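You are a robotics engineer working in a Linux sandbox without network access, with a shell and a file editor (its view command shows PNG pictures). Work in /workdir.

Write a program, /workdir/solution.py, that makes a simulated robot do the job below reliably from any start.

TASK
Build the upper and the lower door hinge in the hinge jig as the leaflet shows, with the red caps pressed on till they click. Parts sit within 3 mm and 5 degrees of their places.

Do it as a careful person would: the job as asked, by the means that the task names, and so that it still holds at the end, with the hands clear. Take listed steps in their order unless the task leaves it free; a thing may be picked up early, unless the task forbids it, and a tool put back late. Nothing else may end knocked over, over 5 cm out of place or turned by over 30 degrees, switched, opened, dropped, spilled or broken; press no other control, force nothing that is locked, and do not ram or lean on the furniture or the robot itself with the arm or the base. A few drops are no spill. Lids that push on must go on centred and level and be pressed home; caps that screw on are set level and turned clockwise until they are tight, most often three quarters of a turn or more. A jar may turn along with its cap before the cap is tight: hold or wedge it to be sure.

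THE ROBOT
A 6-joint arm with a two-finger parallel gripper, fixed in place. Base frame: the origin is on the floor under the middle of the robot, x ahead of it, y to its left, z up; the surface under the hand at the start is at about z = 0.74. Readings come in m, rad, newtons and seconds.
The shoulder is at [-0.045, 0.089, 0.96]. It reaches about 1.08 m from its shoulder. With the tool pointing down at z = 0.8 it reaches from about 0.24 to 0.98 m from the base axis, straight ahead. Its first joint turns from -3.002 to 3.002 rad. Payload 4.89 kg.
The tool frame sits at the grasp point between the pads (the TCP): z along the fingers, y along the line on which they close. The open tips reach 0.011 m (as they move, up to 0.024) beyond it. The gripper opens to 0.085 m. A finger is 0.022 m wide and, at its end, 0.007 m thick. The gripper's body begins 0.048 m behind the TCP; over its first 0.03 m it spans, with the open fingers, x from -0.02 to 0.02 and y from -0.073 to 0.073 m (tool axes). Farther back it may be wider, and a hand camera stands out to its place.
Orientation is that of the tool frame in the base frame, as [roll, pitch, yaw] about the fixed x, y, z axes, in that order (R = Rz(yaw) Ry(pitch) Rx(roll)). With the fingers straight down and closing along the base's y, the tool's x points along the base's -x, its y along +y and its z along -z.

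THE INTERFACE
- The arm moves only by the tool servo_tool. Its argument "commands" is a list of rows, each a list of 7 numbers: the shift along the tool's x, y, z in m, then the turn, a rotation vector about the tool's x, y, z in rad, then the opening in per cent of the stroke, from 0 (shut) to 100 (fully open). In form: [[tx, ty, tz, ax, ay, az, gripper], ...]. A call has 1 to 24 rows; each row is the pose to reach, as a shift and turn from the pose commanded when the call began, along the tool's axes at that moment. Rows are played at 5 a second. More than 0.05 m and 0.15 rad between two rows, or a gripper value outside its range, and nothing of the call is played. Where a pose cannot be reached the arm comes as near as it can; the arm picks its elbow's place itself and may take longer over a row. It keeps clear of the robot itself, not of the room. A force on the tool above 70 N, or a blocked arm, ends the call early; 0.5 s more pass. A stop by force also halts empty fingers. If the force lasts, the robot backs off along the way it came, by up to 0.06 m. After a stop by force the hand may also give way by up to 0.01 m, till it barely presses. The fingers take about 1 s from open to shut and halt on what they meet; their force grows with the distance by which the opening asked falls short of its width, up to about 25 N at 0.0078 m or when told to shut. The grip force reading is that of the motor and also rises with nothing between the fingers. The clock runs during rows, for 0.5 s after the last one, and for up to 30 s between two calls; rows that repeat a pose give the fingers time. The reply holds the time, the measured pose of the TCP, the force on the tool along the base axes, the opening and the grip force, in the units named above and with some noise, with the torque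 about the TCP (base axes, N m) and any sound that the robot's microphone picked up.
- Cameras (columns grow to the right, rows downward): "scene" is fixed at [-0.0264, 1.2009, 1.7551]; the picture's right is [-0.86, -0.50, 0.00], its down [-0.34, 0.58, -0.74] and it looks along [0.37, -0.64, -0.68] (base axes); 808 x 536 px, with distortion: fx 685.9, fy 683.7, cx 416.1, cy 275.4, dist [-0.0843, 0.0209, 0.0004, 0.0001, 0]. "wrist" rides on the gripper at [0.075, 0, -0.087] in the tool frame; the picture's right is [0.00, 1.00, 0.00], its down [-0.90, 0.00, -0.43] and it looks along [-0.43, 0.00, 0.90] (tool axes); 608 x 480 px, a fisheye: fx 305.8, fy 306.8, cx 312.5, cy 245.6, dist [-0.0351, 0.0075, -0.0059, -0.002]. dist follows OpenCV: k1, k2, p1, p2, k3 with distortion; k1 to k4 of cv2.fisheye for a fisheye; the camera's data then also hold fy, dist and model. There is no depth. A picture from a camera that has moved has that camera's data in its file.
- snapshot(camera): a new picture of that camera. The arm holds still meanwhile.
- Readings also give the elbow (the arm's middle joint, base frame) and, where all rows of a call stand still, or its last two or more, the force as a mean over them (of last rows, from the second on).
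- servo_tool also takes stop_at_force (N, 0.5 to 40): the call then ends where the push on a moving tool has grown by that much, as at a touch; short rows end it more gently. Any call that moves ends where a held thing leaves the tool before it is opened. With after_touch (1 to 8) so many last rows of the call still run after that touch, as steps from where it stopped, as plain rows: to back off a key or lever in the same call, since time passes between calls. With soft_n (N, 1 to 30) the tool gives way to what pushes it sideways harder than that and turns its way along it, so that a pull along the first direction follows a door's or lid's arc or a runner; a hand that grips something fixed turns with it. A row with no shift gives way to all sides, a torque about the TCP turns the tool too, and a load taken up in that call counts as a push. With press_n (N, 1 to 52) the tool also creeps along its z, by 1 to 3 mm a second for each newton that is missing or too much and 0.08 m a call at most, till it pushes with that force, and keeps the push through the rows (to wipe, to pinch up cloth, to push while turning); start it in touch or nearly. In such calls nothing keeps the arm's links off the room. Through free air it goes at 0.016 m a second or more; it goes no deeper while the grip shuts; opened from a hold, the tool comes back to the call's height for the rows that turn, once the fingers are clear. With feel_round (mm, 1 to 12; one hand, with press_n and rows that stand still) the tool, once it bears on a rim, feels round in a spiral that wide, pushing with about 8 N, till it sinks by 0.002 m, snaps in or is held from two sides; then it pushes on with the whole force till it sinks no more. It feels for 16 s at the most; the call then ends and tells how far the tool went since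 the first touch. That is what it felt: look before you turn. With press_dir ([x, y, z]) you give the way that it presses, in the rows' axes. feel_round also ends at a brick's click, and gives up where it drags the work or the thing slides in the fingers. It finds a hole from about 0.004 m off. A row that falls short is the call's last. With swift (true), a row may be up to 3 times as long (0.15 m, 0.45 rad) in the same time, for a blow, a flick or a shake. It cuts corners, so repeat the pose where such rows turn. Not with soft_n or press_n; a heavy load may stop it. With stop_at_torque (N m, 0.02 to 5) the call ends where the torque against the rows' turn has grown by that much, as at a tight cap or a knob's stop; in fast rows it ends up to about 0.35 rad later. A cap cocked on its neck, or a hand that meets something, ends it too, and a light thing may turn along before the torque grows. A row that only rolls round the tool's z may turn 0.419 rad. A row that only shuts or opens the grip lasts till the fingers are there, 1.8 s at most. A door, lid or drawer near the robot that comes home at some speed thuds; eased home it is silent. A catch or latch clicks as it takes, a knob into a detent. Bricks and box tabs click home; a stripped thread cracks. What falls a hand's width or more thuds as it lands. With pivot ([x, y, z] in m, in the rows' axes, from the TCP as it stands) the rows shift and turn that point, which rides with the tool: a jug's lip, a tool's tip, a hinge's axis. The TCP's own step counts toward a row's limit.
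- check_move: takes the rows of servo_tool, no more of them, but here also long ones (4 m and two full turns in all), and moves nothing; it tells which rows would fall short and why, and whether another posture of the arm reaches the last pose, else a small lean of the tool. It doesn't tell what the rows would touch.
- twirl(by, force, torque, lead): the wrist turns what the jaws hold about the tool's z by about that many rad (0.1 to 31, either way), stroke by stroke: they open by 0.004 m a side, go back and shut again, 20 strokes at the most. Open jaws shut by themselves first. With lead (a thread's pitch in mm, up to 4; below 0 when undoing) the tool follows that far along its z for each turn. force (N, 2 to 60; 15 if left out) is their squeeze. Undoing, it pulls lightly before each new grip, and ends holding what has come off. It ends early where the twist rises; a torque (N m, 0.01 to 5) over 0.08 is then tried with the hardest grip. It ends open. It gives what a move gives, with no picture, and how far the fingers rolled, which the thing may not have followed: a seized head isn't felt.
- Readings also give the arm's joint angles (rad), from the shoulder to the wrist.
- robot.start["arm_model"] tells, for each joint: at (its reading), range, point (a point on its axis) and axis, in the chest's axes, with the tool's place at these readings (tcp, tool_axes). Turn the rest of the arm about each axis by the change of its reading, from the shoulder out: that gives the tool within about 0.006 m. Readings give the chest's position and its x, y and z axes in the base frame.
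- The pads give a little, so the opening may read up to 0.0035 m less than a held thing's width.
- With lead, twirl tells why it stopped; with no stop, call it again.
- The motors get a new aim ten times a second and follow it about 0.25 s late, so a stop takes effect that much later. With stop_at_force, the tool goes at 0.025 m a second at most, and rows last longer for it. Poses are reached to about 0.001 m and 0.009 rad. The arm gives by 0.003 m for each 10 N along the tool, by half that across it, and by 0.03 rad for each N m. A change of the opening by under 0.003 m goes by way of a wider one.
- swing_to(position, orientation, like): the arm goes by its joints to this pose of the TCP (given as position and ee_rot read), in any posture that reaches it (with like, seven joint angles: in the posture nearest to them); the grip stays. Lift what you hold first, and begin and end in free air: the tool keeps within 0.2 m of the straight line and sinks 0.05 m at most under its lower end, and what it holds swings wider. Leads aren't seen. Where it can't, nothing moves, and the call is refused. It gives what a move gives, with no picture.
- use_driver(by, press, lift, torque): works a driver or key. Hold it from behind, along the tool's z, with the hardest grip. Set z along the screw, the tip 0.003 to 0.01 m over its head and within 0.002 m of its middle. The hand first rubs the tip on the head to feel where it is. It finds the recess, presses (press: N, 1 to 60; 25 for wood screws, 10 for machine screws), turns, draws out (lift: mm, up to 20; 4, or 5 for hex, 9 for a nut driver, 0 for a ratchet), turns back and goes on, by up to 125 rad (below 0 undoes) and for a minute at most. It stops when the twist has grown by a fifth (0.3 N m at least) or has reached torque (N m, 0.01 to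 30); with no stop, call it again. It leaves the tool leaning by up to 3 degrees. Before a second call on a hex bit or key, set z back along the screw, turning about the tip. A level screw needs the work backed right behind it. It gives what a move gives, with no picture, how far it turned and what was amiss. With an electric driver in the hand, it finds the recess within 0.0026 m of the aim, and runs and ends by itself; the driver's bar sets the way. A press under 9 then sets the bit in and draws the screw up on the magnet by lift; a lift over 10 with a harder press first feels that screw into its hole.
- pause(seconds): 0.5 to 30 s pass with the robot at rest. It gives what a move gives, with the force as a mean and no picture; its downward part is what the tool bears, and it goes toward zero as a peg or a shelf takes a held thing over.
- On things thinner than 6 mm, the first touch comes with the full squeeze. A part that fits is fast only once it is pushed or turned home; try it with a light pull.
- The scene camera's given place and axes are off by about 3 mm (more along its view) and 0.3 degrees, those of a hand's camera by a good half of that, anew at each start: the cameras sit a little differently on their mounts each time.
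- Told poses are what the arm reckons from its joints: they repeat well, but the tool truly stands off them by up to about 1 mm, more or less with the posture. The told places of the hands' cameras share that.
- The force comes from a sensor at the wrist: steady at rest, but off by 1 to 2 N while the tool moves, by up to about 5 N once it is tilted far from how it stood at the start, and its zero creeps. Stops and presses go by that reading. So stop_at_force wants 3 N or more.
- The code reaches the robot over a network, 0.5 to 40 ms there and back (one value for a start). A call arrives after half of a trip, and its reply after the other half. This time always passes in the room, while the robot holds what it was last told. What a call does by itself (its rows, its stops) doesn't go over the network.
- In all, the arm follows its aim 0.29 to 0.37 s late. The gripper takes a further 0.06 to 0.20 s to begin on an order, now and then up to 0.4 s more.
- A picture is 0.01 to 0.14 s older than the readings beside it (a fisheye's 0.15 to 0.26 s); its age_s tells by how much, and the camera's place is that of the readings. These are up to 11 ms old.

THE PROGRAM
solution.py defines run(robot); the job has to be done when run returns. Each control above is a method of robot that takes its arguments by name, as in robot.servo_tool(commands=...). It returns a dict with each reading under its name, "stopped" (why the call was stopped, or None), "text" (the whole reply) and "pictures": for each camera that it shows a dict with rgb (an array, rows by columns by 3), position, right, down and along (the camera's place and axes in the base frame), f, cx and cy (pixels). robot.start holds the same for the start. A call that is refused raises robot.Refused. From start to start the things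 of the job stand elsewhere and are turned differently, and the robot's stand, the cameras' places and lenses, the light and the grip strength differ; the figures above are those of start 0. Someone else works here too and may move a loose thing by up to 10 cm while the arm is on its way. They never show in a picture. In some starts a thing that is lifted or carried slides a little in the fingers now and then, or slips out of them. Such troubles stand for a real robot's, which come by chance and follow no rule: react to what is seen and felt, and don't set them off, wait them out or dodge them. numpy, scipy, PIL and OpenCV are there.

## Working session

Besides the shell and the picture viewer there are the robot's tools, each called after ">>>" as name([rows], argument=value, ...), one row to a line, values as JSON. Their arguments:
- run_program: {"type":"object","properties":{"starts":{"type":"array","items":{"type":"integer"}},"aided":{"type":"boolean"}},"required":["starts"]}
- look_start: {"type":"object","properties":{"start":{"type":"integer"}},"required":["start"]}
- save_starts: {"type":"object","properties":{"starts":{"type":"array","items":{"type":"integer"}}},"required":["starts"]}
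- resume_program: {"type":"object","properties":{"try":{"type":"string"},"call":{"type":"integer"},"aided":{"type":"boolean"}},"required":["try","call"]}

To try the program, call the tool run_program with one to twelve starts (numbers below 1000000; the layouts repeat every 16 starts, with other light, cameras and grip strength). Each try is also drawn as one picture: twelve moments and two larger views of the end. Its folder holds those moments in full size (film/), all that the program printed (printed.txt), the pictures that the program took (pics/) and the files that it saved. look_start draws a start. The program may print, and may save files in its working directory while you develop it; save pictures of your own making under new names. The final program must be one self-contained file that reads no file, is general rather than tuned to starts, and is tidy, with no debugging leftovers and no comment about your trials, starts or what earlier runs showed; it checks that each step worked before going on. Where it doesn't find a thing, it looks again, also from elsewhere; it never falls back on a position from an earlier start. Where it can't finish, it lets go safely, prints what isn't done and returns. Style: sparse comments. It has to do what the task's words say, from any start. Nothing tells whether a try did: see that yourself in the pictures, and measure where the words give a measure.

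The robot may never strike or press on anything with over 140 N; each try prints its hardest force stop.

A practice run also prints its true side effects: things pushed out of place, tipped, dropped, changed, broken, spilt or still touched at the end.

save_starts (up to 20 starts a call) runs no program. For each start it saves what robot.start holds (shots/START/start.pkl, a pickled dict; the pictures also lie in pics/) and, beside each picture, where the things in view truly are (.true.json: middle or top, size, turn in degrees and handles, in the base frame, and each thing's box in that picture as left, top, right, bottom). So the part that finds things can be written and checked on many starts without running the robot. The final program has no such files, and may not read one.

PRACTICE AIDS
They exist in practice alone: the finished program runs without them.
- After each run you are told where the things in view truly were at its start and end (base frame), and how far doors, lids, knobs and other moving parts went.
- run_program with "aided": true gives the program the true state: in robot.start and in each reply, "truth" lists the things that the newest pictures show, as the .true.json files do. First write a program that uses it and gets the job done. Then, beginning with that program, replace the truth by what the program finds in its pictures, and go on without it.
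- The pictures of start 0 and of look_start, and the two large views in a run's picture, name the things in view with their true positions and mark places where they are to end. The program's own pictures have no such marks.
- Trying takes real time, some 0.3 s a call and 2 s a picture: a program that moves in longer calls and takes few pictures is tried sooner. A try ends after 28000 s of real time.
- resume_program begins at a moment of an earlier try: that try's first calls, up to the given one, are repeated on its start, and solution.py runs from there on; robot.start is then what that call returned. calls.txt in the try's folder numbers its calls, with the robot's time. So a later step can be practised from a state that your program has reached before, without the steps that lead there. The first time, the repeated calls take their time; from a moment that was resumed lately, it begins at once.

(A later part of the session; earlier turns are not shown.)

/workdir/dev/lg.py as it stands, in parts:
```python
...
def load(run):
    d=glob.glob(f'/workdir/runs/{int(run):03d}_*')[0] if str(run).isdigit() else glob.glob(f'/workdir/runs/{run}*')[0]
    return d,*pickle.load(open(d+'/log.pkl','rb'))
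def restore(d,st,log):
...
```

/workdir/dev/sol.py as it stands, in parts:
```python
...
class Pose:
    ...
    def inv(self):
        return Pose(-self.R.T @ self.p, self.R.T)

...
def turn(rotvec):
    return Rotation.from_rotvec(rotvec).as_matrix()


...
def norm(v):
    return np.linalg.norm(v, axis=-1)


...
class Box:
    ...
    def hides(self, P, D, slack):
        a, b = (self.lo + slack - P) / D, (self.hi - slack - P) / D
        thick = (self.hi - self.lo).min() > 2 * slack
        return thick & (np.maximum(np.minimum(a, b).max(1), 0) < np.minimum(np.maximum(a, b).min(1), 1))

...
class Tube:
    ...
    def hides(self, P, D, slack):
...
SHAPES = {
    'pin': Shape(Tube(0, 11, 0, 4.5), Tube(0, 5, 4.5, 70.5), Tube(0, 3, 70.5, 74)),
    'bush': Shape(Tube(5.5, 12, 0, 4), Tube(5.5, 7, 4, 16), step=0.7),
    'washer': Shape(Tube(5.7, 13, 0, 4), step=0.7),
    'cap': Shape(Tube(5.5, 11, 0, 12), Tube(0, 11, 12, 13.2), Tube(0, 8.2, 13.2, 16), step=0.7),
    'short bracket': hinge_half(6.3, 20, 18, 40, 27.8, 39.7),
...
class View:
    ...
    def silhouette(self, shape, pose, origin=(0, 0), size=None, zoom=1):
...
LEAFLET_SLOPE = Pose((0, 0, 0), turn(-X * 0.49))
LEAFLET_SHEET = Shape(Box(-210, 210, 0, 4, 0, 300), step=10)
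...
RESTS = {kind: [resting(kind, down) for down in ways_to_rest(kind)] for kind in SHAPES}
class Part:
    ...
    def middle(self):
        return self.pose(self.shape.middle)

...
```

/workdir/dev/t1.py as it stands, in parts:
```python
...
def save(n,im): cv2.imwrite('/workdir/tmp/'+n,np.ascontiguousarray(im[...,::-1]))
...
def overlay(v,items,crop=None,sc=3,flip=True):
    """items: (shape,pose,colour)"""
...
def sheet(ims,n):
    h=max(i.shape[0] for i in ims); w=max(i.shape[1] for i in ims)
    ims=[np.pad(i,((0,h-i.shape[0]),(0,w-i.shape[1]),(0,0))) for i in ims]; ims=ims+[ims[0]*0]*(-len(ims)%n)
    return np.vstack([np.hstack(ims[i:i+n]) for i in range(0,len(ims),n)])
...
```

>>> run_program(starts=[17,18,19,20,21,22,23,24,25,26,27,31], aided=true)

```text
start 17: the program ran to its end; ended at 72 s after 49 calls; force stops 0; side effects: none; picture: runs/007_start17/film.png
truly, at the start (base frame, m): hinge pin middle [0.611, -0.406, 0.777], turned 45.0 degrees; short hinge bracket middle [0.174, -1.015, 0.76], turned -2.0 degrees; short hinge leaf middle [0.143, -0.593, 0.758], turned 139.0 degrees; flanged bush middle [0.346, -0.38, 0.748], turned -24.0 degrees; flanged bush middle [0.434, -0.492, 0.758], turned -135.0 degrees; nylon washer middle [0.554, -0.465, 0.761], turned -135.0 degrees; hinge pin middle [0.501, -0.703, 0.777], turned -67.0 degrees; long hinge bracket middle [-0.057, -0.938, 0.76], turned 24.0 degrees; long hinge leaf middle [0.055, -0.801, 0.758], turned 2.0 degrees; flanged bush middle [0.411, -0.804, 0.748], turned 96.0 degrees; flanged bush middle [0.397, -0.529, 0.758], turned -135.0 degrees; nylon washer middle [0.517, -0.501, 0.761], turned -135.0 degrees; red locking cap middle [0.694, -0.571, 0.748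], turned 129.0 degrees; red locking cap middle [0.5, -0.312, 0.748], turned -18.0 degrees; peg board middle [0.499, -0.52, 0.753], turned -135.0 degrees; blue tilt wedge middle [0.67, -0.264, 0.79], turned -135.0 degrees
truly, at the end (base frame, m): hinge pin middle [0.611, -0.406, 0.777], turned 45.0 degrees; short hinge bracket middle [0.174, -1.015, 0.76], turned -2.0 degrees; short hinge leaf middle [0.143, -0.593, 0.758], turned 139.0 degrees; flanged bush middle [0.346, -0.38, 0.748], turned -24.0 degrees; flanged bush middle [0.434, -0.492, 0.758], turned -135.0 degrees; nylon washer middle [0.554, -0.465, 0.761], turned -135.0 degrees; hinge pin middle [0.501, -0.703, 0.777], turned -67.0 degrees; long hinge bracket middle [-0.057, -0.938, 0.76], turned 24.0 degrees; long hinge leaf middle [0.055, -0.801, 0.758], turned 2.0 degrees; flanged bush middle [0.411, -0.804, 0.748], turned 96.0 degrees; flanged bush middle [0.397, -0.529, 0.758], turned -135.0 degrees; nylon washer middle [0.517, -0.501, 0.761], turned -135.0 degrees; red locking cap middle [0.694, -0.571, 0.748], turned 129.0 degrees; red locking cap middle [0.5, -0.312, 0.748], turned -18.0 degrees

start 18: the program ran to its end; ended at 66 s after 45 calls; force stops 0; side effects: none; picture: runs/007_start18/film.png
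truly, at the start (base frame, m): hinge pin middle [0.346, 0.694, 0.777], turned 82.0 degrees; short hinge bracket middle [0.729, 0.366, 0.76], turned 76.0 degrees; short hinge leaf middle [0.46, 0.053, 0.758], turned -38.0 degrees; flanged bush middle [0.691, 0.451, 0.748], turned 44.0 degrees; flanged bush middle [0.555, 0.559, 0.758], turned -90.0 degrees; nylon washer middle [0.62, 0.663, 0.761], turned -90.0 degrees; hinge pin middle [0.761, 0.489, 0.777], turned -22.0 degrees; long hinge bracket middle [0.679, 0.028, 0.76], turned 172.0 degrees; long hinge leaf middle [0.731, 0.132, 0.758], turned -165.0 degrees; flanged bush middle [0.649, 0.758, 0.748], turned -91.0 degrees; flanged bush middle [0.555, 0.507, 0.758], turned -90.0 degrees; nylon washer middle [0.62, 0.611, 0.761], turned -90.0 degrees; red locking cap middle [0.441, 0.47, 0.748], turned 12.0 degrees; red locking cap middle [0.692, 0.689, 0.758], turned -171.0 degrees
truly, at the end (base frame, m): hinge pin middle [0.346, 0.694, 0.777], turned 82.0 degrees; short hinge bracket middle [0.729, 0.366, 0.76], turned 76.0 degrees; short hinge leaf middle [0.46, 0.053, 0.758], turned -38.0 degrees; flanged bush middle [0.691, 0.451, 0.748], turned 44.0 degrees; flanged bush middle [0.555, 0.559, 0.758], turned -90.0 degrees; nylon washer middle [0.62, 0.663, 0.761], turned -90.0 degrees; hinge pin middle [0.761, 0.489, 0.777], turned -22.0 degrees; long hinge leaf middle [0.731, 0.132, 0.758], turned -165.0 degrees; flanged bush middle [0.649, 0.758, 0.748], turned -91.0 degrees; flanged bush middle [0.555, 0.507, 0.758], turned -90.0 degrees; nylon washer middle [0.62, 0.611, 0.761], turned -90.0 degrees; red locking cap middle [0.441, 0.47, 0.748], turned 12.0 degrees; red locking cap middle [0.692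, 0.689, 0.758], turned -171.0 degrees; peg board middle [0.62, 0.585, 0.753], turned -90.0 degrees; blue tilt wedge middle [0.56, 0.887, 0.79], turned -90.0 degrees; red tilt wedge middle [0.665, 0.894, 0.797], turned -90.0 degrees

start 19: the program ran to its end; ended at 72 s after 46 calls; force stops 0; side effects: none; picture: runs/007_start19/film.png
truly, at the start (base frame, m): hinge pin middle [0.5, 0.38, 0.777], turned -154.0 degrees; short hinge bracket middle [0.618, -0.089, 0.76], turned -97.0 degrees; short hinge leaf middle [0.476, 0.15, 0.758], turned -164.0 degrees; flanged bush middle [0.501, 0.241, 0.748], turned -35.0 degrees; flanged bush middle [0.617, 0.426, 0.758], turned -85.0 degrees; nylon washer middle [0.673, 0.535, 0.761], turned -85.0 degrees; hinge pin middle [0.736, 0.305, 0.748], turned 9.0 degrees; long hinge bracket middle [0.722, -0.183, 0.76], turned -15.0 degrees; long hinge leaf middle [0.49, -0.122, 0.758], turned 57.0 degrees; flanged bush middle [0.552, 0.073, 0.748], turned 76.0 degrees; flanged bush middle [0.621, 0.375, 0.758], turned -85.0 degrees; nylon washer middle [0.677, 0.483, 0.761], turned -85.0 degrees; red locking cap middle [0.953, 0.378, 0.748], turned 94.0 degrees; red locking cap middle [0.773, 0.21, 0.748], turned -157.0 degrees
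truly, at the end (base frame, m): hinge pin middle [0.5, 0.38, 0.777], turned -154.0 degrees; short hinge bracket middle [0.618, -0.089, 0.76], turned -97.0 degrees; short hinge leaf middle [0.476, 0.15, 0.758], turned -164.0 degrees; flanged bush middle [0.501, 0.241, 0.748], turned -35.0 degrees; flanged bush middle [0.617, 0.426, 0.758], turned -85.0 degrees; nylon washer middle [0.673, 0.535, 0.761], turned -85.0 degrees; hinge pin middle [0.736, 0.305, 0.748], turned 9.0 degrees; long hinge bracket middle [0.722, -0.183, 0.76], turned -15.0 degrees; long hinge leaf middle [0.49, -0.122, 0.758], turned 57.0 degrees; flanged bush middle [0.552, 0.073, 0.748], turned 76.0 degrees; flanged bush middle [0.621, 0.375, 0.758], turned -85.0 degrees; nylon washer middle [0.677, 0.483, 0.761], turned -85.0 degrees; red locking cap middle [0.953, 0.378, 0.748], turned 94.0 degrees; red locking cap middle [0.773, 0.21, 0.748], turned -157.0 degrees

start 20: the program ran to its end; ended at 91 s after 50 calls; force stops 0; side effects: none; picture: runs/007_start20/film.png
truly, at the start (base frame, m): hinge pin middle [0.541, 0.422, 0.777], turned 46.0 degrees; short hinge bracket middle [0.543, 0.017, 0.76], turned 103.0 degrees; short hinge leaf middle [0.772, 0.302, 0.758], turned 48.0 degrees; flanged bush middle [0.602, 0.698, 0.758], turned 143.0 degrees; flanged bush middle [0.611, 0.564, 0.758], turned -89.0 degrees; nylon washer middle [0.675, 0.669, 0.761], turned -89.0 degrees; hinge pin middle [0.673, 0.749, 0.777], turned -57.0 degrees; long hinge bracket middle [0.55, -0.117, 0.76], turned 95.0 degrees; long hinge leaf middle [0.471, 0.278, 0.758], turned -38.0 degrees; flanged bush middle [0.473, 0.511, 0.748], turned 21.0 degrees; flanged bush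 middle [0.611, 0.513, 0.758], turned -89.0 degrees; nylon washer middle [0.675, 0.617, 0.761], turned -89.0 degrees; red locking cap middle [0.75, 0.623, 0.758], turned 109.0 degrees; red locking cap middle [0.515, 0.582, 0.748], turned -49.0 degrees
truly, at the end (base frame, m): hinge pin middle [0.541, 0.422, 0.777], turned 46.0 degrees; short hinge bracket middle [0.543, 0.017, 0.76], turned 103.0 degrees; short hinge leaf middle [0.772, 0.302, 0.758], turned 48.0 degrees; flanged bush middle [0.602, 0.698, 0.758], turned 143.0 degrees; flanged bush middle [0.611, 0.564, 0.758], turned -89.0 degrees; nylon washer middle [0.675, 0.669, 0.761], turned -89.0 degrees; hinge pin middle [0.673, 0.749, 0.777], turned -57.0 degrees; long hinge bracket middle [0.55, -0.117, 0.76], turned 95.0 degrees; long hinge leaf middle [0.471, 0.278, 0.758], turned -38.0 degrees; flanged bush middle [0.473, 0.511, 0.748], turned 21.0 degrees; flanged bush middle [0.611, 0.513, 0.758], turned -89.0 degrees; nylon washer middle [0.675, 0.617, 0.761], turned -89.0 degrees; red locking cap middle [0.75, 0.623, 0.758], turned 109.0 degrees; red locking cap middle [0.515, 0.582, 0.748], turned -49.0 degrees

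start 21: the program ran to its end; ended at 72 s after 45 calls; force stops 0; side effects: none; picture: runs/007_start21/film.png
truly, at the start (base frame, m): hinge pin middle [0.691, 0.589, 0.787], turned -37.0 degrees; short hinge bracket middle [0.717, 0.129, 0.76], turned -104.0 degrees; short hinge leaf middle [0.506, 0.022, 0.758], turned 15.0 degrees; flanged bush middle [0.67, 0.476, 0.758], turned 150.0 degrees; flanged bush middle [0.542, 0.537, 0.758], turned -82.0 degrees; nylon washer middle [0.592, 0.649, 0.761], turned -82.0 degrees; hinge pin middle [0.79, 0.46, 0.777], turned -129.0 degrees; long hinge bracket middle [0.645, -0.024, 0.76], turned 176.0 degrees; long hinge leaf middle [0.521, -0.116, 0.758], turned -79.0 degrees; flanged bush middle [0.371, 0.603, 0.748], turned 24.0 degrees; flanged bush middle [0.55, 0.485, 0.758], turned -82.0 degrees; nylon washer middle [0.599, 0.598, 0.761], turned -82.0 degrees; red locking cap middle [0.806, 0.655, 0.748], turned 87.0 degrees; red locking cap middle [0.708, 0.365, 0.748], turned -70.0 degrees; peg board middle [0.603, 0.572, 0.753], turned -82.0 degrees
truly, at the end (base frame, m): hinge pin middle [0.691, 0.589, 0.787], turned -37.0 degrees; short hinge bracket middle [0.717, 0.129, 0.76], turned -104.0 degrees; short hinge leaf middle [0.506, 0.022, 0.758], turned 15.0 degrees; flanged bush middle [0.67, 0.476, 0.758], turned 150.0 degrees; flanged bush middle [0.542, 0.537, 0.758], turned -82.0 degrees; nylon washer middle [0.592, 0.649, 0.761], turned -82.0 degrees; hinge pin middle [0.79, 0.46, 0.777], turned -129.0 degrees; long hinge bracket middle [0.645, -0.024, 0.76], turned 176.0 degrees; long hinge leaf middle [0.521, -0.116, 0.758], turned -79.0 degrees; flanged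 bush middle [0.371, 0.603, 0.748], turned 24.0 degrees; flanged bush middle [0.55, 0.485, 0.758], turned -82.0 degrees; nylon washer middle [0.599, 0.598, 0.761], turned -82.0 degrees; red locking cap middle [0.806, 0.655, 0.748], turned 87.0 degrees; red locking cap middle [0.708, 0.365, 0.748], turned -70.0 degrees

start 22: the program ran to its end; ended at 68 s after 44 calls; force stops 0; side effects: none; picture: runs/007_start22/film.png
truly, at the start (base frame, m): hinge pin middle [0.48, 0.508, 0.787], turned 152.0 degrees; short hinge bracket middle [0.782, -0.167, 0.76], turned -101.0 degrees; short hinge leaf middle [0.472, 0.018, 0.758], turned 105.0 degrees; flanged bush middle [0.631, 0.587, 0.748], turned -164.0 degrees; flanged bush middle [0.493, 0.391, 0.758], turned -91.0 degrees; nylon washer middle [0.56, 0.493, 0.761], turned -91.0 degrees; hinge pin middle [0.607, 0.458, 0.787], turned 22.0 degrees; long hinge bracket middle [0.61, -0.069, 0.76], turned 14.0 degrees; long hinge leaf middle [0.531, -0.251, 0.758], turned 13.0 degrees; flanged bush middle [0.626, 0.512, 0.758], turned -101.0 degrees; flanged bush middle [0.492, 0.339, 0.758], turned -91.0 degrees; nylon washer middle [0.559, 0.441, 0.761], turned -91.0 degrees; red locking cap middle [0.722, 0.086, 0.748], turned 71.0 degrees; red locking cap middle [0.818, 0.486, 0.748], turned -88.0 degrees
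truly, at the end (base frame, m): hinge pin middle [0.48, 0.508, 0.787], turned 152.0 degrees; short hinge bracket middle [0.782, -0.167, 0.76], turned -101.0 degrees; short hinge leaf middle [0.472, 0.018, 0.758], turned 105.0 degrees; flanged bush middle [0.631, 0.587, 0.748], turned -164.0 degrees; flanged bush middle [0.493, 0.391, 0.758], turned -91.0 degrees; nylon washer middle [0.56, 0.493, 0.761], turned -91.0 degrees; hinge pin middle [0.607, 0.458, 0.787], turned 22.0 degrees; flanged bush middle [0.626, 0.512, 0.758], turned -101.0 degrees; flanged bush middle [0.492, 0.339, 0.758], turned -91.0 degrees; nylon washer middle [0.559, 0.441, 0.761], turned -91.0 degrees; red locking cap middle [0.818, 0.486, 0.748], turned -88.0 degrees; peg board middle [0.558, 0.415, 0.753], turned -91.0 degrees; blue tilt wedge middle [0.56, 0.737, 0.79], turned -90.0 degrees; red tilt wedge middle [0.665, 0.744, 0.797], turned -90.0 degrees

start 23: the program ran to its end; ended at 71 s after 46 calls; force stops 0; side effects: none; picture: runs/007_start23/film.png
truly, at the start (base frame, m): hinge pin middle [0.706, 0.501, 0.787], turned 47.0 degrees; short hinge bracket middle [0.374, -0.114, 0.76], turned 99.0 degrees; short hinge leaf middle [0.363, 0.066, 0.758], turned -89.0 degrees; flanged bush middle [0.426, 0.307, 0.748], turned -75.0 degrees; flanged bush middle [0.555, 0.409, 0.758], turned -90.0 degrees; nylon washer middle [0.62, 0.513, 0.761], turned -90.0 degrees; hinge pin middle [0.738, 0.087, 0.777], turned 67.0 degrees; long hinge bracket middle [0.57, -0.183, 0.76], turned 117.0 degrees; long hinge leaf middle [0.525, -0.283, 0.758], turned 72.0 degrees; flanged bush middle [0.753, 0.313, 0.748], turned 126.0 degrees; flanged bush middle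 [0.555, 0.357, 0.758], turned -90.0 degrees; nylon washer middle [0.62, 0.461, 0.761], turned -90.0 degrees; red locking cap middle [0.798, 0.559, 0.748], turned 51.0 degrees; red locking cap middle [0.451, 0.388, 0.748], turned -110.0 degrees; leaflet middle [0.902, 0.173, 0.873], turned -96.0 degrees
truly, at the end (base frame, m): hinge pin middle [0.706, 0.501, 0.787], turned 47.0 degrees; short hinge leaf middle [0.363, 0.066, 0.758], turned -89.0 degrees; flanged bush middle [0.426, 0.307, 0.748], turned -75.0 degrees; flanged bush middle [0.555, 0.409, 0.758], turned -90.0 degrees; nylon washer middle [0.62, 0.513, 0.761], turned -90.0 degrees; hinge pin middle [0.738, 0.087, 0.777], turned 67.0 degrees; long hinge bracket middle [0.57, -0.183, 0.76], turned 117.0 degrees; flanged bush middle [0.753, 0.313, 0.748], turned 126.0 degrees; flanged bush middle [0.555, 0.357, 0.758], turned -90.0 degrees; nylon washer middle [0.62, 0.461, 0.761], turned -90.0 degrees; red locking cap middle [0.798, 0.559, 0.748], turned 51.0 degrees; red locking cap middle [0.451, 0.388, 0.748], turned -110.0 degrees; peg board middle [0.62, 0.435, 0.753], turned -90.0 degrees

start 24: the program ran to its end; ended at 67 s after 45 calls; force stops 0; side effects: none; picture: runs/007_start24/film.png
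truly, at the start (base frame, m): hinge pin middle [0.87, 0.143, 0.777], turned -175.0 degrees; short hinge bracket middle [0.871, -0.113, 0.76], turned -37.0 degrees; short hinge leaf middle [0.827, -0.226, 0.758], turned 176.0 degrees; flanged bush middle [0.757, 0.485, 0.748], turned -147.0 degrees; flanged bush middle [0.705, 0.309, 0.758], turned -90.0 degrees; nylon washer middle [0.77, 0.413, 0.761], turned -90.0 degrees; hinge pin middle [0.866, 0.245, 0.787], turned 16.0 degrees; long hinge bracket middle [0.808, -0.397, 0.76], turned -36.0 degrees; long hinge leaf middle [0.582, -0.388, 0.758], turned -24.0 degrees; flanged bush middle [0.559, 0.231, 0.748], turned 172.0 degrees; flanged bush middle [0.705, 0.257, 0.758], turned -90.0 degrees; nylon washer middle [0.77, 0.361, 0.761], turned -90.0 degrees; red locking cap middle [0.627, 0.235, 0.748], turned 99.0 degrees; red locking cap middle [0.609, 0.126, 0.748], turned 19.0 degrees
truly, at the end (base frame, m): hinge pin middle [0.87, 0.143, 0.777], turned -175.0 degrees; short hinge bracket middle [0.871, -0.113, 0.76], turned -37.0 degrees; short hinge leaf middle [0.827, -0.226, 0.758], turned 176.0 degrees; flanged bush middle [0.757, 0.485, 0.748], turned -147.0 degrees; flanged bush middle [0.705, 0.309, 0.758], turned -90.0 degrees; nylon washer middle [0.77, 0.413, 0.761], turned -90.0 degrees; hinge pin middle [0.866, 0.245, 0.787], turned 16.0 degrees; long hinge bracket middle [0.808, -0.397, 0.76], turned -36.0 degrees; flanged bush middle [0.559, 0.231, 0.748], turned 172.0 degrees; flanged bush middle [0.705, 0.257, 0.758], turned -90.0 degrees; nylon washer middle [0.77, 0.361, 0.761], turned -90.0 degrees; red locking cap middle [0.627, 0.235, 0.748], turned 99.0 degrees; red locking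 cap middle [0.609, 0.126, 0.748], turned 19.0 degrees; peg board middle [0.77, 0.335, 0.753], turned -90.0 degrees

start 25: the program ran to its end; ended at 72 s after 46 calls; force stops 0; side effects: none; picture: runs/007_start25/film.png
truly, at the start (base frame, m): hinge pin middle [0.758, 0.015, 0.777], turned -68.0 degrees; short hinge bracket middle [0.712, -0.243, 0.76], turned 121.0 degrees; short hinge leaf middle [0.639, -0.154, 0.758], turned -66.0 degrees; flanged bush middle [0.762, 0.54, 0.748], turned 54.0 degrees; flanged bush middle [0.618, 0.34, 0.758], turned -86.0 degrees; nylon washer middle [0.676, 0.448, 0.761], turned -86.0 degrees; hinge pin middle [0.376, 0.351, 0.777], turned 37.0 degrees; long hinge bracket middle [0.875, -0.189, 0.76], turned 18.0 degrees; long hinge leaf middle [0.455, -0.303, 0.758], turned -46.0 degrees; flanged bush middle [0.533, 0.124, 0.748], turned -2.0 degrees; flanged bush middle [0.622, 0.288, 0.758], turned -86.0 degrees; nylon washer middle [0.68, 0.396, 0.761], turned -86.0 degrees; red locking cap middle [0.756, 0.1, 0.748], turned 63.0 degrees; red locking cap middle [0.392, 0.161, 0.748], turned 1.0 degrees; peg board middle [0.682, 0.37, 0.753], turned -86.0 degrees; leaflet middle [0.935, 0.107, 0.873], turned -97.0 degrees
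truly, at the end (base frame, m): hinge pin middle [0.758, 0.015, 0.777], turned -68.0 degrees; short hinge bracket middle [0.712, -0.243, 0.76], turned 121.0 degrees; short hinge leaf middle [0.639, -0.154, 0.758], turned -66.0 degrees; flanged bush middle [0.762, 0.54, 0.748], turned 54.0 degrees; flanged bush middle [0.618, 0.34, 0.758], turned -86.0 degrees; nylon washer middle [0.676, 0.448, 0.761], turned -86.0 degrees; hinge pin middle [0.376, 0.351, 0.777], turned 37.0 degrees; long hinge bracket middle [0.875, -0.189, 0.76], turned 18.0 degrees; long hinge leaf middle [0.455, -0.303, 0.758], turned -46.0 degrees; flanged bush middle [0.533, 0.124, 0.748], turned -2.0 degrees; flanged bush middle [0.622, 0.288, 0.758], turned -86.0 degrees; nylon washer middle [0.68, 0.396, 0.761], turned -86.0 degrees; red locking cap middle [0.756, 0.1, 0.748], turned 63.0 degrees; red locking cap middle [0.392, 0.161, 0.748], turned 1.0 degrees; peg board middle [0.682, 0.37, 0.753], turned -86.0 degrees; red tilt wedge middle [0.715, 0.694, 0.797], turned -90.0 degrees

start 26: the program ran to its end; ended at 65 s after 43 calls; force stops 0; side effects: none; picture: runs/007_start26/film.png
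truly, at the start (base frame, m): hinge pin middle [0.761, 0.175, 0.777], turned -78.0 degrees; short hinge bracket middle [0.419, 0.166, 0.76], turned -30.0 degrees; short hinge leaf middle [0.538, -0.044, 0.758], turned 165.0 degrees; flanged bush middle [0.799, 0.49, 0.748], turned -168.0 degrees; flanged bush middle [0.548, 0.441, 0.758], turned -94.0 degrees; nylon washer middle [0.621, 0.54, 0.761], turned -94.0 degrees; hinge pin middle [0.752, 0.222, 0.777], turned -58.0 degrees; long hinge bracket middle [0.837, -0.117, 0.76], turned 32.0 degrees; long hinge leaf middle [0.438, 0.004, 0.758], turned -111.0 degrees; flanged bush middle [0.465, 0.599, 0.748], turned 1.0 degrees; flanged bush middle [0.544, 0.389, 0.758], turned -94.0 degrees; nylon washer middle [0.617, 0.488, 0.761], turned -94.0 degrees; red locking cap middle [0.451, 0.271, 0.748], turned -13.0 degrees; red locking cap middle [0.58, 0.628, 0.748], turned 16.0 degrees
truly, at the end (base frame, m): hinge pin middle [0.761, 0.175, 0.777], turned -78.0 degrees; short hinge bracket middle [0.419, 0.166, 0.76], turned -30.0 degrees; short hinge leaf middle [0.538, -0.044, 0.758], turned 165.0 degrees; flanged bush middle [0.799, 0.49, 0.748], turned -168.0 degrees; flanged bush middle [0.548, 0.441, 0.758], turned -94.0 degrees; nylon washer middle [0.621, 0.54, 0.761], turned -94.0 degrees; hinge pin middle [0.752, 0.222, 0.777], turned -58.0 degrees; long hinge bracket middle [0.837, -0.117, 0.76], turned 32.0 degrees; long hinge leaf middle [0.438, 0.004, 0.758], turned -111.0 degrees; flanged bush middle [0.465, 0.599, 0.748], turned 1.0 degrees; flanged bush middle [0.544, 0.389, 0.758], turned -94.0 degrees; nylon washer middle [0.617, 0.488, 0.761], turned -94.0 degrees; red locking cap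 middle [0.451, 0.271, 0.748], turned -13.0 degrees; red locking cap middle [0.58, 0.628, 0.748], turned 16.0 degrees; leaflet middle [0.911, 0.186, 0.873], turned -94.0 degrees

start 27: the program ran to its end; ended at 64 s after 45 calls; force stops 0; side effects: none; picture: runs/007_start27/film.png
truly, at the start (base frame, m): hinge pin middle [0.725, 0.251, 0.777], turned 28.0 degrees; short hinge bracket middle [0.736, -0.109, 0.76], turned 155.0 degrees; short hinge leaf middle [0.438, 0.204, 0.758], turned 27.0 degrees; flanged bush middle [0.464, 0.54, 0.748], turned 27.0 degrees; flanged bush middle [0.555, 0.459, 0.758], turned -90.0 degrees; nylon washer middle [0.62, 0.563, 0.761], turned -90.0 degrees; hinge pin middle [0.75, 0.171, 0.777], turned 167.0 degrees; long hinge bracket middle [0.635, -0.168, 0.76], turned 19.0 degrees; long hinge leaf middle [0.708, 0.04, 0.758], turned -45.0 degrees; flanged bush middle [0.578, 0.594, 0.758], turned -46.0 degrees; flanged bush middle [0.555, 0.407, 0.758], turned -90.0 degrees; nylon washer middle [0.62, 0.511, 0.761], turned -90.0 degrees; red locking cap middle [0.756, 0.426, 0.748], turned 26.0 degrees; red locking cap middle [0.466, 0.312, 0.748], turned 39.0 degrees
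truly, at the end (base frame, m): hinge pin middle [0.725, 0.251, 0.777], turned 28.0 degrees; short hinge bracket middle [0.736, -0.109, 0.76], turned 155.0 degrees; short hinge leaf middle [0.438, 0.204, 0.758], turned 27.0 degrees; flanged bush middle [0.464, 0.54, 0.748], turned 27.0 degrees; flanged bush middle [0.555, 0.459, 0.758], turned -90.0 degrees; nylon washer middle [0.62, 0.563, 0.761], turned -90.0 degrees; hinge pin middle [0.75, 0.171, 0.777], turned 167.0 degrees; long hinge bracket middle [0.635, -0.168, 0.76], turned 19.0 degrees; long hinge leaf middle [0.708, 0.04, 0.758], turned -45.0 degrees; flanged bush middle [0.578, 0.594, 0.758], turned -46.0 degrees; flanged bush middle [0.555, 0.407, 0.758], turned -90.0 degrees; nylon washer middle [0.62, 0.511, 0.761], turned -90.0 degrees; red locking cap middle [0.756, 0.426, 0.748], turned 26.0 degrees; red locking cap middle [0.466, 0.312, 0.748], turned 39.0 degrees; leaflet middle [0.899, 0.269, 0.873], turned -88.0 degrees

start 31: the program ran to its end; ended at 69 s after 45 calls; force stops 0; side effects: none; picture: runs/007_start31/film.png
truly, at the start (base frame, m): hinge pin middle [0.855, 0.036, 0.787], turned -78.0 degrees; short hinge bracket middle [0.53, -0.499, 0.76], turned 157.0 degrees; short hinge leaf middle [0.594, -0.667, 0.758], turned 137.0 degrees; flanged bush middle [0.585, -0.106, 0.748], turned -160.0 degrees; flanged bush middle [0.788, -0.068, 0.758], turned -135.0 degrees; nylon washer middle [0.907, -0.04, 0.761], turned -135.0 degrees; hinge pin middle [0.873, -0.148, 0.787], turned -157.0 degrees; long hinge bracket middle [0.256, -0.324, 0.76], turned -140.0 degrees; long hinge leaf middle [0.404, -0.352, 0.758], turned 163.0 degrees; flanged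 bush middle [0.819, 0.004, 0.758], turned -83.0 degrees; flanged bush middle [0.751, -0.105, 0.758], turned -135.0 degrees; nylon washer middle [0.87, -0.077, 0.761], turned -135.0 degrees; red locking cap middle [0.834, -0.261, 0.748], turned 61.0 degrees; red locking cap middle [1.014, -0.184, 0.748], turned -160.0 degrees
truly, at the end (base frame, m): hinge pin middle [0.855, 0.036, 0.787], turned -78.0 degrees; short hinge bracket middle [0.53, -0.499, 0.76], turned 157.0 degrees; short hinge leaf middle [0.594, -0.667, 0.758], turned 137.0 degrees; flanged bush middle [0.585, -0.106, 0.748], turned -160.0 degrees; flanged bush middle [0.788, -0.068, 0.758], turned -135.0 degrees; nylon washer middle [0.907, -0.04, 0.761], turned -135.0 degrees; hinge pin middle [0.873, -0.148, 0.787], turned -157.0 degrees; long hinge bracket middle [0.256, -0.324, 0.76], turned -140.0 degrees; long hinge leaf middle [0.404, -0.352, 0.758], turned 163.0 degrees; flanged bush middle [0.819, 0.004, 0.758], turned -83.0 degrees; flanged bush middle [0.751, -0.105, 0.758], turned -135.0 degrees; nylon washer middle [0.87, -0.077, 0.761], turned -135.0 degrees; red locking cap middle [0.834, -0.261, 0.748], turned 61.0 degrees; red locking cap middle [1.014, -0.184, 0.748], turned -160.0 degrees; leaflet middle [0.884, -0.47, 0.873], turned -130.0 degrees
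```

```bash
cd /workdir; for d in runs/007_*; do echo -n "${d##*start}: "; grep -E 'calibrate|TROUBLE|Error|STOP' $d/printed.txt | cut -c13-140 | tr '\n' ' '; grep -E 'find_(jig|board|leaflet)' $d/printed.txt | sed -E 's/.*find_(.).*, (-?[0-9.]{4}).*/\1\2/' | tr '\n' ' '; echo; done; ls -la --time-style=full-iso runs/007_*/log.pkl | awk '{print $7}' | cut -c1-8 | tr '\n' ' '
```

```text
17:  calibrate (284.3,-676.9,754.2) y-135.0 t0.1 [1.1 0.2 3.3] [ 1.7  0.7 -2.3] q0.84  j-0.01 j0.25 j0.05 j0.40 b0.98 l0.79 j0.76 b0.54 l0.35 
18:  calibrate (579.7,322.5,753.8) y-90.3 t0.2 [ 2.7 -0.7  0.4] [ 0.8 -1.6  3.8] q0.89  j0.42 j0.34 b0.88 l0.76 j0.52 b0.33 l0.36 
19:  calibrate (629.5,172.5,754.0) y-90.1 t0.1 [ 0.1 -0.9  1.6] [-0.5  2.2  2. ] q0.89  j0.63 j0.56 b0.99 l0.82 j0.71 b0.50 l0.34 
20:  calibrate (630.3,322.4,754.4) y-90.2 t0.0 [0.1 1.1 2.4] [-1.7  1.1  0.9] q0.88  j0.43 j-0.27 b0.96 l0.88 j0.53 b0.44 l0.35 
21:  calibrate (579.8,322.2,753.9) y-90.2 t0.2 [ 1.5  1.4 -0.6] [-1.8 -3.9  2.4] q0.89  j0.47 j0.23 b0.93 l0.82 j0.56 b0.34 l0.34 
22:  calibrate (580.2,172.4,754.3) y-90.1 t0.1 [-0.1 -1.1  0.4] [-5.2  0.6  1.4] q0.89  j0.52 j0.51 b0.97 l0.80 j0.62 b0.38 l0.37 
23:  calibrate (580.0,172.5,754.2) y-90.1 t0.1 [0.3 0.2 0. ] [3.2 2.5 2.2] q0.89  j0.48 j0.49 b0.97 l0.87 j0.72 b0.47 l0.36 
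24:  calibrate (730.1,72.2,753.4) y-90.2 t0.1 [ 1.1 -1.3  3.1] [ 0.6 -3.4  2.6] q0.88  j0.49 j0.10 b0.97 l0.89 j0.57 b0.51 l0.32 
25:  calibrate (630.0,122.9,753.7) y-90.3 t0.2 [ 1.   1.4 -2.3] [-1.9 -2.6  2.9] q0.88  j0.50 j0.65 b0.99 l0.85 j0.65 b0.49 l0.36 
26:  calibrate (580.3,222.6,754.1) y-90.2 t0.0 [ 2.1 -0.2  0.8] [1.1 0.  3.6] q0.89  j0.50 j0.14 b0.99 l0.80 j0.57 b0.53 l0.32 
27:  calibrate (579.9,222.4,754.2) y-90.1 t0.1 [-1.  -1.3 -0.7] [-3.   0.2 -0.1] q0.87  j0.57 j0.65 b0.99 l0.80 j0.64 b0.50 l0.32 
31:  calibrate (638.0,-252.5,753.8) y-135.1 t0.1 [ 0.7 -0.   3.3] [0.5 0.8 1.2] q0.87  j0.62 j0.37 b0.98 l0.83 j0.61 b0.42 l0.36 
19:32:21 19:32:01 19:32:56 19:33:07 19:32:11 19:33:02 19:32:48 19:33:07 19:32:07 19:33:09 19:32:44 19:33:06 
```

```bash
cd /workdir/dev
cat > ds.py <<'E'
from lg import *
KIND={'hinge pin':'pin','flanged bush':'bush','nylon washer':'washer','red locking cap':'cap'}
def true_part(x):
    k=KIND.get(x['name'],x['name'].replace('hinge ',''))
    if k not in SHAPES: return None
    tilts=[np.degrees(np.arccos(np.clip(l.R[2,2],-1,1))) for l in RESTS[k]]
    rest=int(np.argmin(abs(np.array(tilts)-x['tilt'])))
    R=turn(Z*np.radians(x['yaw']))@turn(X*np.radians(x['tilt']))
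    return Part(k,rest,Pose(np.array(x['centre'])-R@SHAPES[k].middle,R))
def dataset(run):
    d,log,views,start=load(run)
    sts=[v for v in views if v['cam']=='wrist' and v['world']]
    out=[]
    for st in sts:
        v,w=restore(d,st,log); T=[p for p in map(true_part,log[st['call']-1][2].get('truth',[])) if p]
        out.append((st['call'],v,w,T))
    return out
RUNS=[f'007_start{s}' for s in (17,18,19,20,21,22,23,24,25,26,27,31)]
E
cat > t14.py <<'E'
from ds import *
rows=[]; ims={}
for run in RUNS:
    for c,v,w,T in dataset(run)[4:]:
        for p in T:
            if norm(p.middle-v.pose.p)>.42: continue
            m=v.silhouette(p.shape,p.pose)>0
            if not m.any() or (m&v.open).sum()<.97*m.sum() or m[[0,-1]].any() or m[:,[0,-1]].any(): continue
            if w.leaflet and LEAFLET_SHEET.hides((w.leaflet@LEAFLET_SLOPE).inv()(p.middle[None]),(w.leaflet@LEAFLET_SLOPE).inv()(v.pose.p)).any(): continue
            m=cv2.erode(m.astype(np.uint8),np.ones((2,2)))>0
            rows.append((run,c,p.kind.split()[-1],norm(p.middle-v.pose.p),np.array([a[m] for a in (v.red,v.blue,v.light)])))
            ims.setdefault(p.kind.split()[-1],[]).append((np.median(v.light[m]),overlay(v,[(p.shape,p.pose,(255,0,255))][:1],int(v.focal[0]*p.shape.radius/norm(p.middle-v.pose.p))+5,2)))
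pickle.dump(rows,open('/workdir/tmp/colours.pkl','wb'))
for k in ims:
    A=np.array([np.percentile(r[4],(15,50,85),axis=1).T.ravel() for r in rows if r[2]==k])
    print(k,len(A))
    for q in (1,10,50,90,99): print('  ',q,np.percentile(A,q,axis=0).round(2))
S=[]
for k,l in ims.items():
    l.sort(key=lambda a:a[0]); S+=[cv2.resize(l[int(i)][1],(110,110),interpolation=cv2.INTER_AREA) for i in np.linspace(0,len(l)-1,14)]
save('a.png',sheet(S,14))
E
python t14.py
```

```text
pin 111
   1 [-0.    0.09  0.13 -0.22 -0.08  0.05 -0.57 -0.39 -0.13]
   10 [ 0.02  0.11  0.17 -0.18 -0.03  0.09 -0.49 -0.33 -0.05]
   50 [ 0.08  0.17  0.22 -0.02  0.04  0.13 -0.4  -0.19  0.33]
   90 [ 0.17  0.26  0.37  0.07  0.14  0.17 -0.01  0.48  0.73]
   99 [0.21 0.3  0.4  0.1  0.17 0.2  0.09 0.62 0.79]
bush 287
   1 [ 0.1   0.17  0.36 -1.16 -0.65 -0.51 -1.15 -0.5  -0.25]
   10 [ 0.17  0.31  0.42 -1.05 -0.61 -0.47 -0.83 -0.35 -0.06]
   50 [ 0.36  0.46  0.58 -0.86 -0.56 -0.37 -0.64  0.05  0.19]
   90 [ 0.45  0.5   0.66 -0.52 -0.35 -0.17 -0.33  0.36  0.56]
   99 [ 0.49  0.54  0.69 -0.24 -0.09  0.03 -0.1   0.72  0.79]
washer 161
   1 [ 0.08  0.09  0.23 -0.13  0.04  0.05 -0.1   0.36  0.44]
   10 [ 0.1   0.12  0.25 -0.08  0.07  0.08  0.02  0.44  0.48]
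   50 [ 0.15  0.17  0.28 -0.04  0.09  0.12  0.16  0.55  0.61]
   90 [ 0.19  0.21  0.31 -0.01  0.13  0.16  0.26  0.65  0.69]
   99 [0.21 0.22 0.34 0.01 0.17 0.2  0.31 0.71 0.75]
cap 137
   1 [ 0.44  0.75  1.2  -0.3  -0.14  0.02 -1.71 -0.8  -0.59]
   10 [ 0.64  0.91  1.26 -0.15 -0.01  0.03 -1.56 -0.73 -0.53]
   50 [ 0.81  1.13  1.34 -0.07  0.01  0.06 -1.23 -0.61 -0.39]
   90 [ 0.95  1.28  1.39 -0.02  0.08  0.1  -0.84 -0.32 -0.17]
   99 [ 1.07  1.31  1.45 -0.01  0.09  0.11 -0.73 -0.22 -0.06]
bracket 90
   1 [-0.02  0.06  0.16 -0.05  0.03  0.12 -1.96 -1.49 -0.74]
   10 [-0.    0.09  0.19 -0.03  0.06  0.14 -1.69 -1.27 -0.69]
   50 [ 0.03  0.17  0.2   0.02  0.12  0.16 -1.21 -0.78 -0.44]
   90 [ 0.11  0.19  0.21  0.07  0.15  0.17 -0.79 -0.42 -0.09]
   99 [ 0.14  0.2   0.23  0.09  0.16  0.18 -0.7  -0.26  0.  ]
leaf 93
   1 [ 0.01  0.06  0.14  0.03  0.06  0.14 -0.68 -0.39  0.24]
   10 [ 0.03  0.09  0.16  0.05  0.1   0.16 -0.61 -0.23  0.29]
   50 [ 0.08  0.14  0.17  0.09  0.15  0.18 -0.33  0.13  0.53]
   90 [ 0.13  0.16  0.18  0.12  0.18  0.19 -0.12  0.55  0.8 ]
   99 [ 0.14  0.17  0.18  0.13  0.19  0.21 -0.01  0.59  0.85]
```

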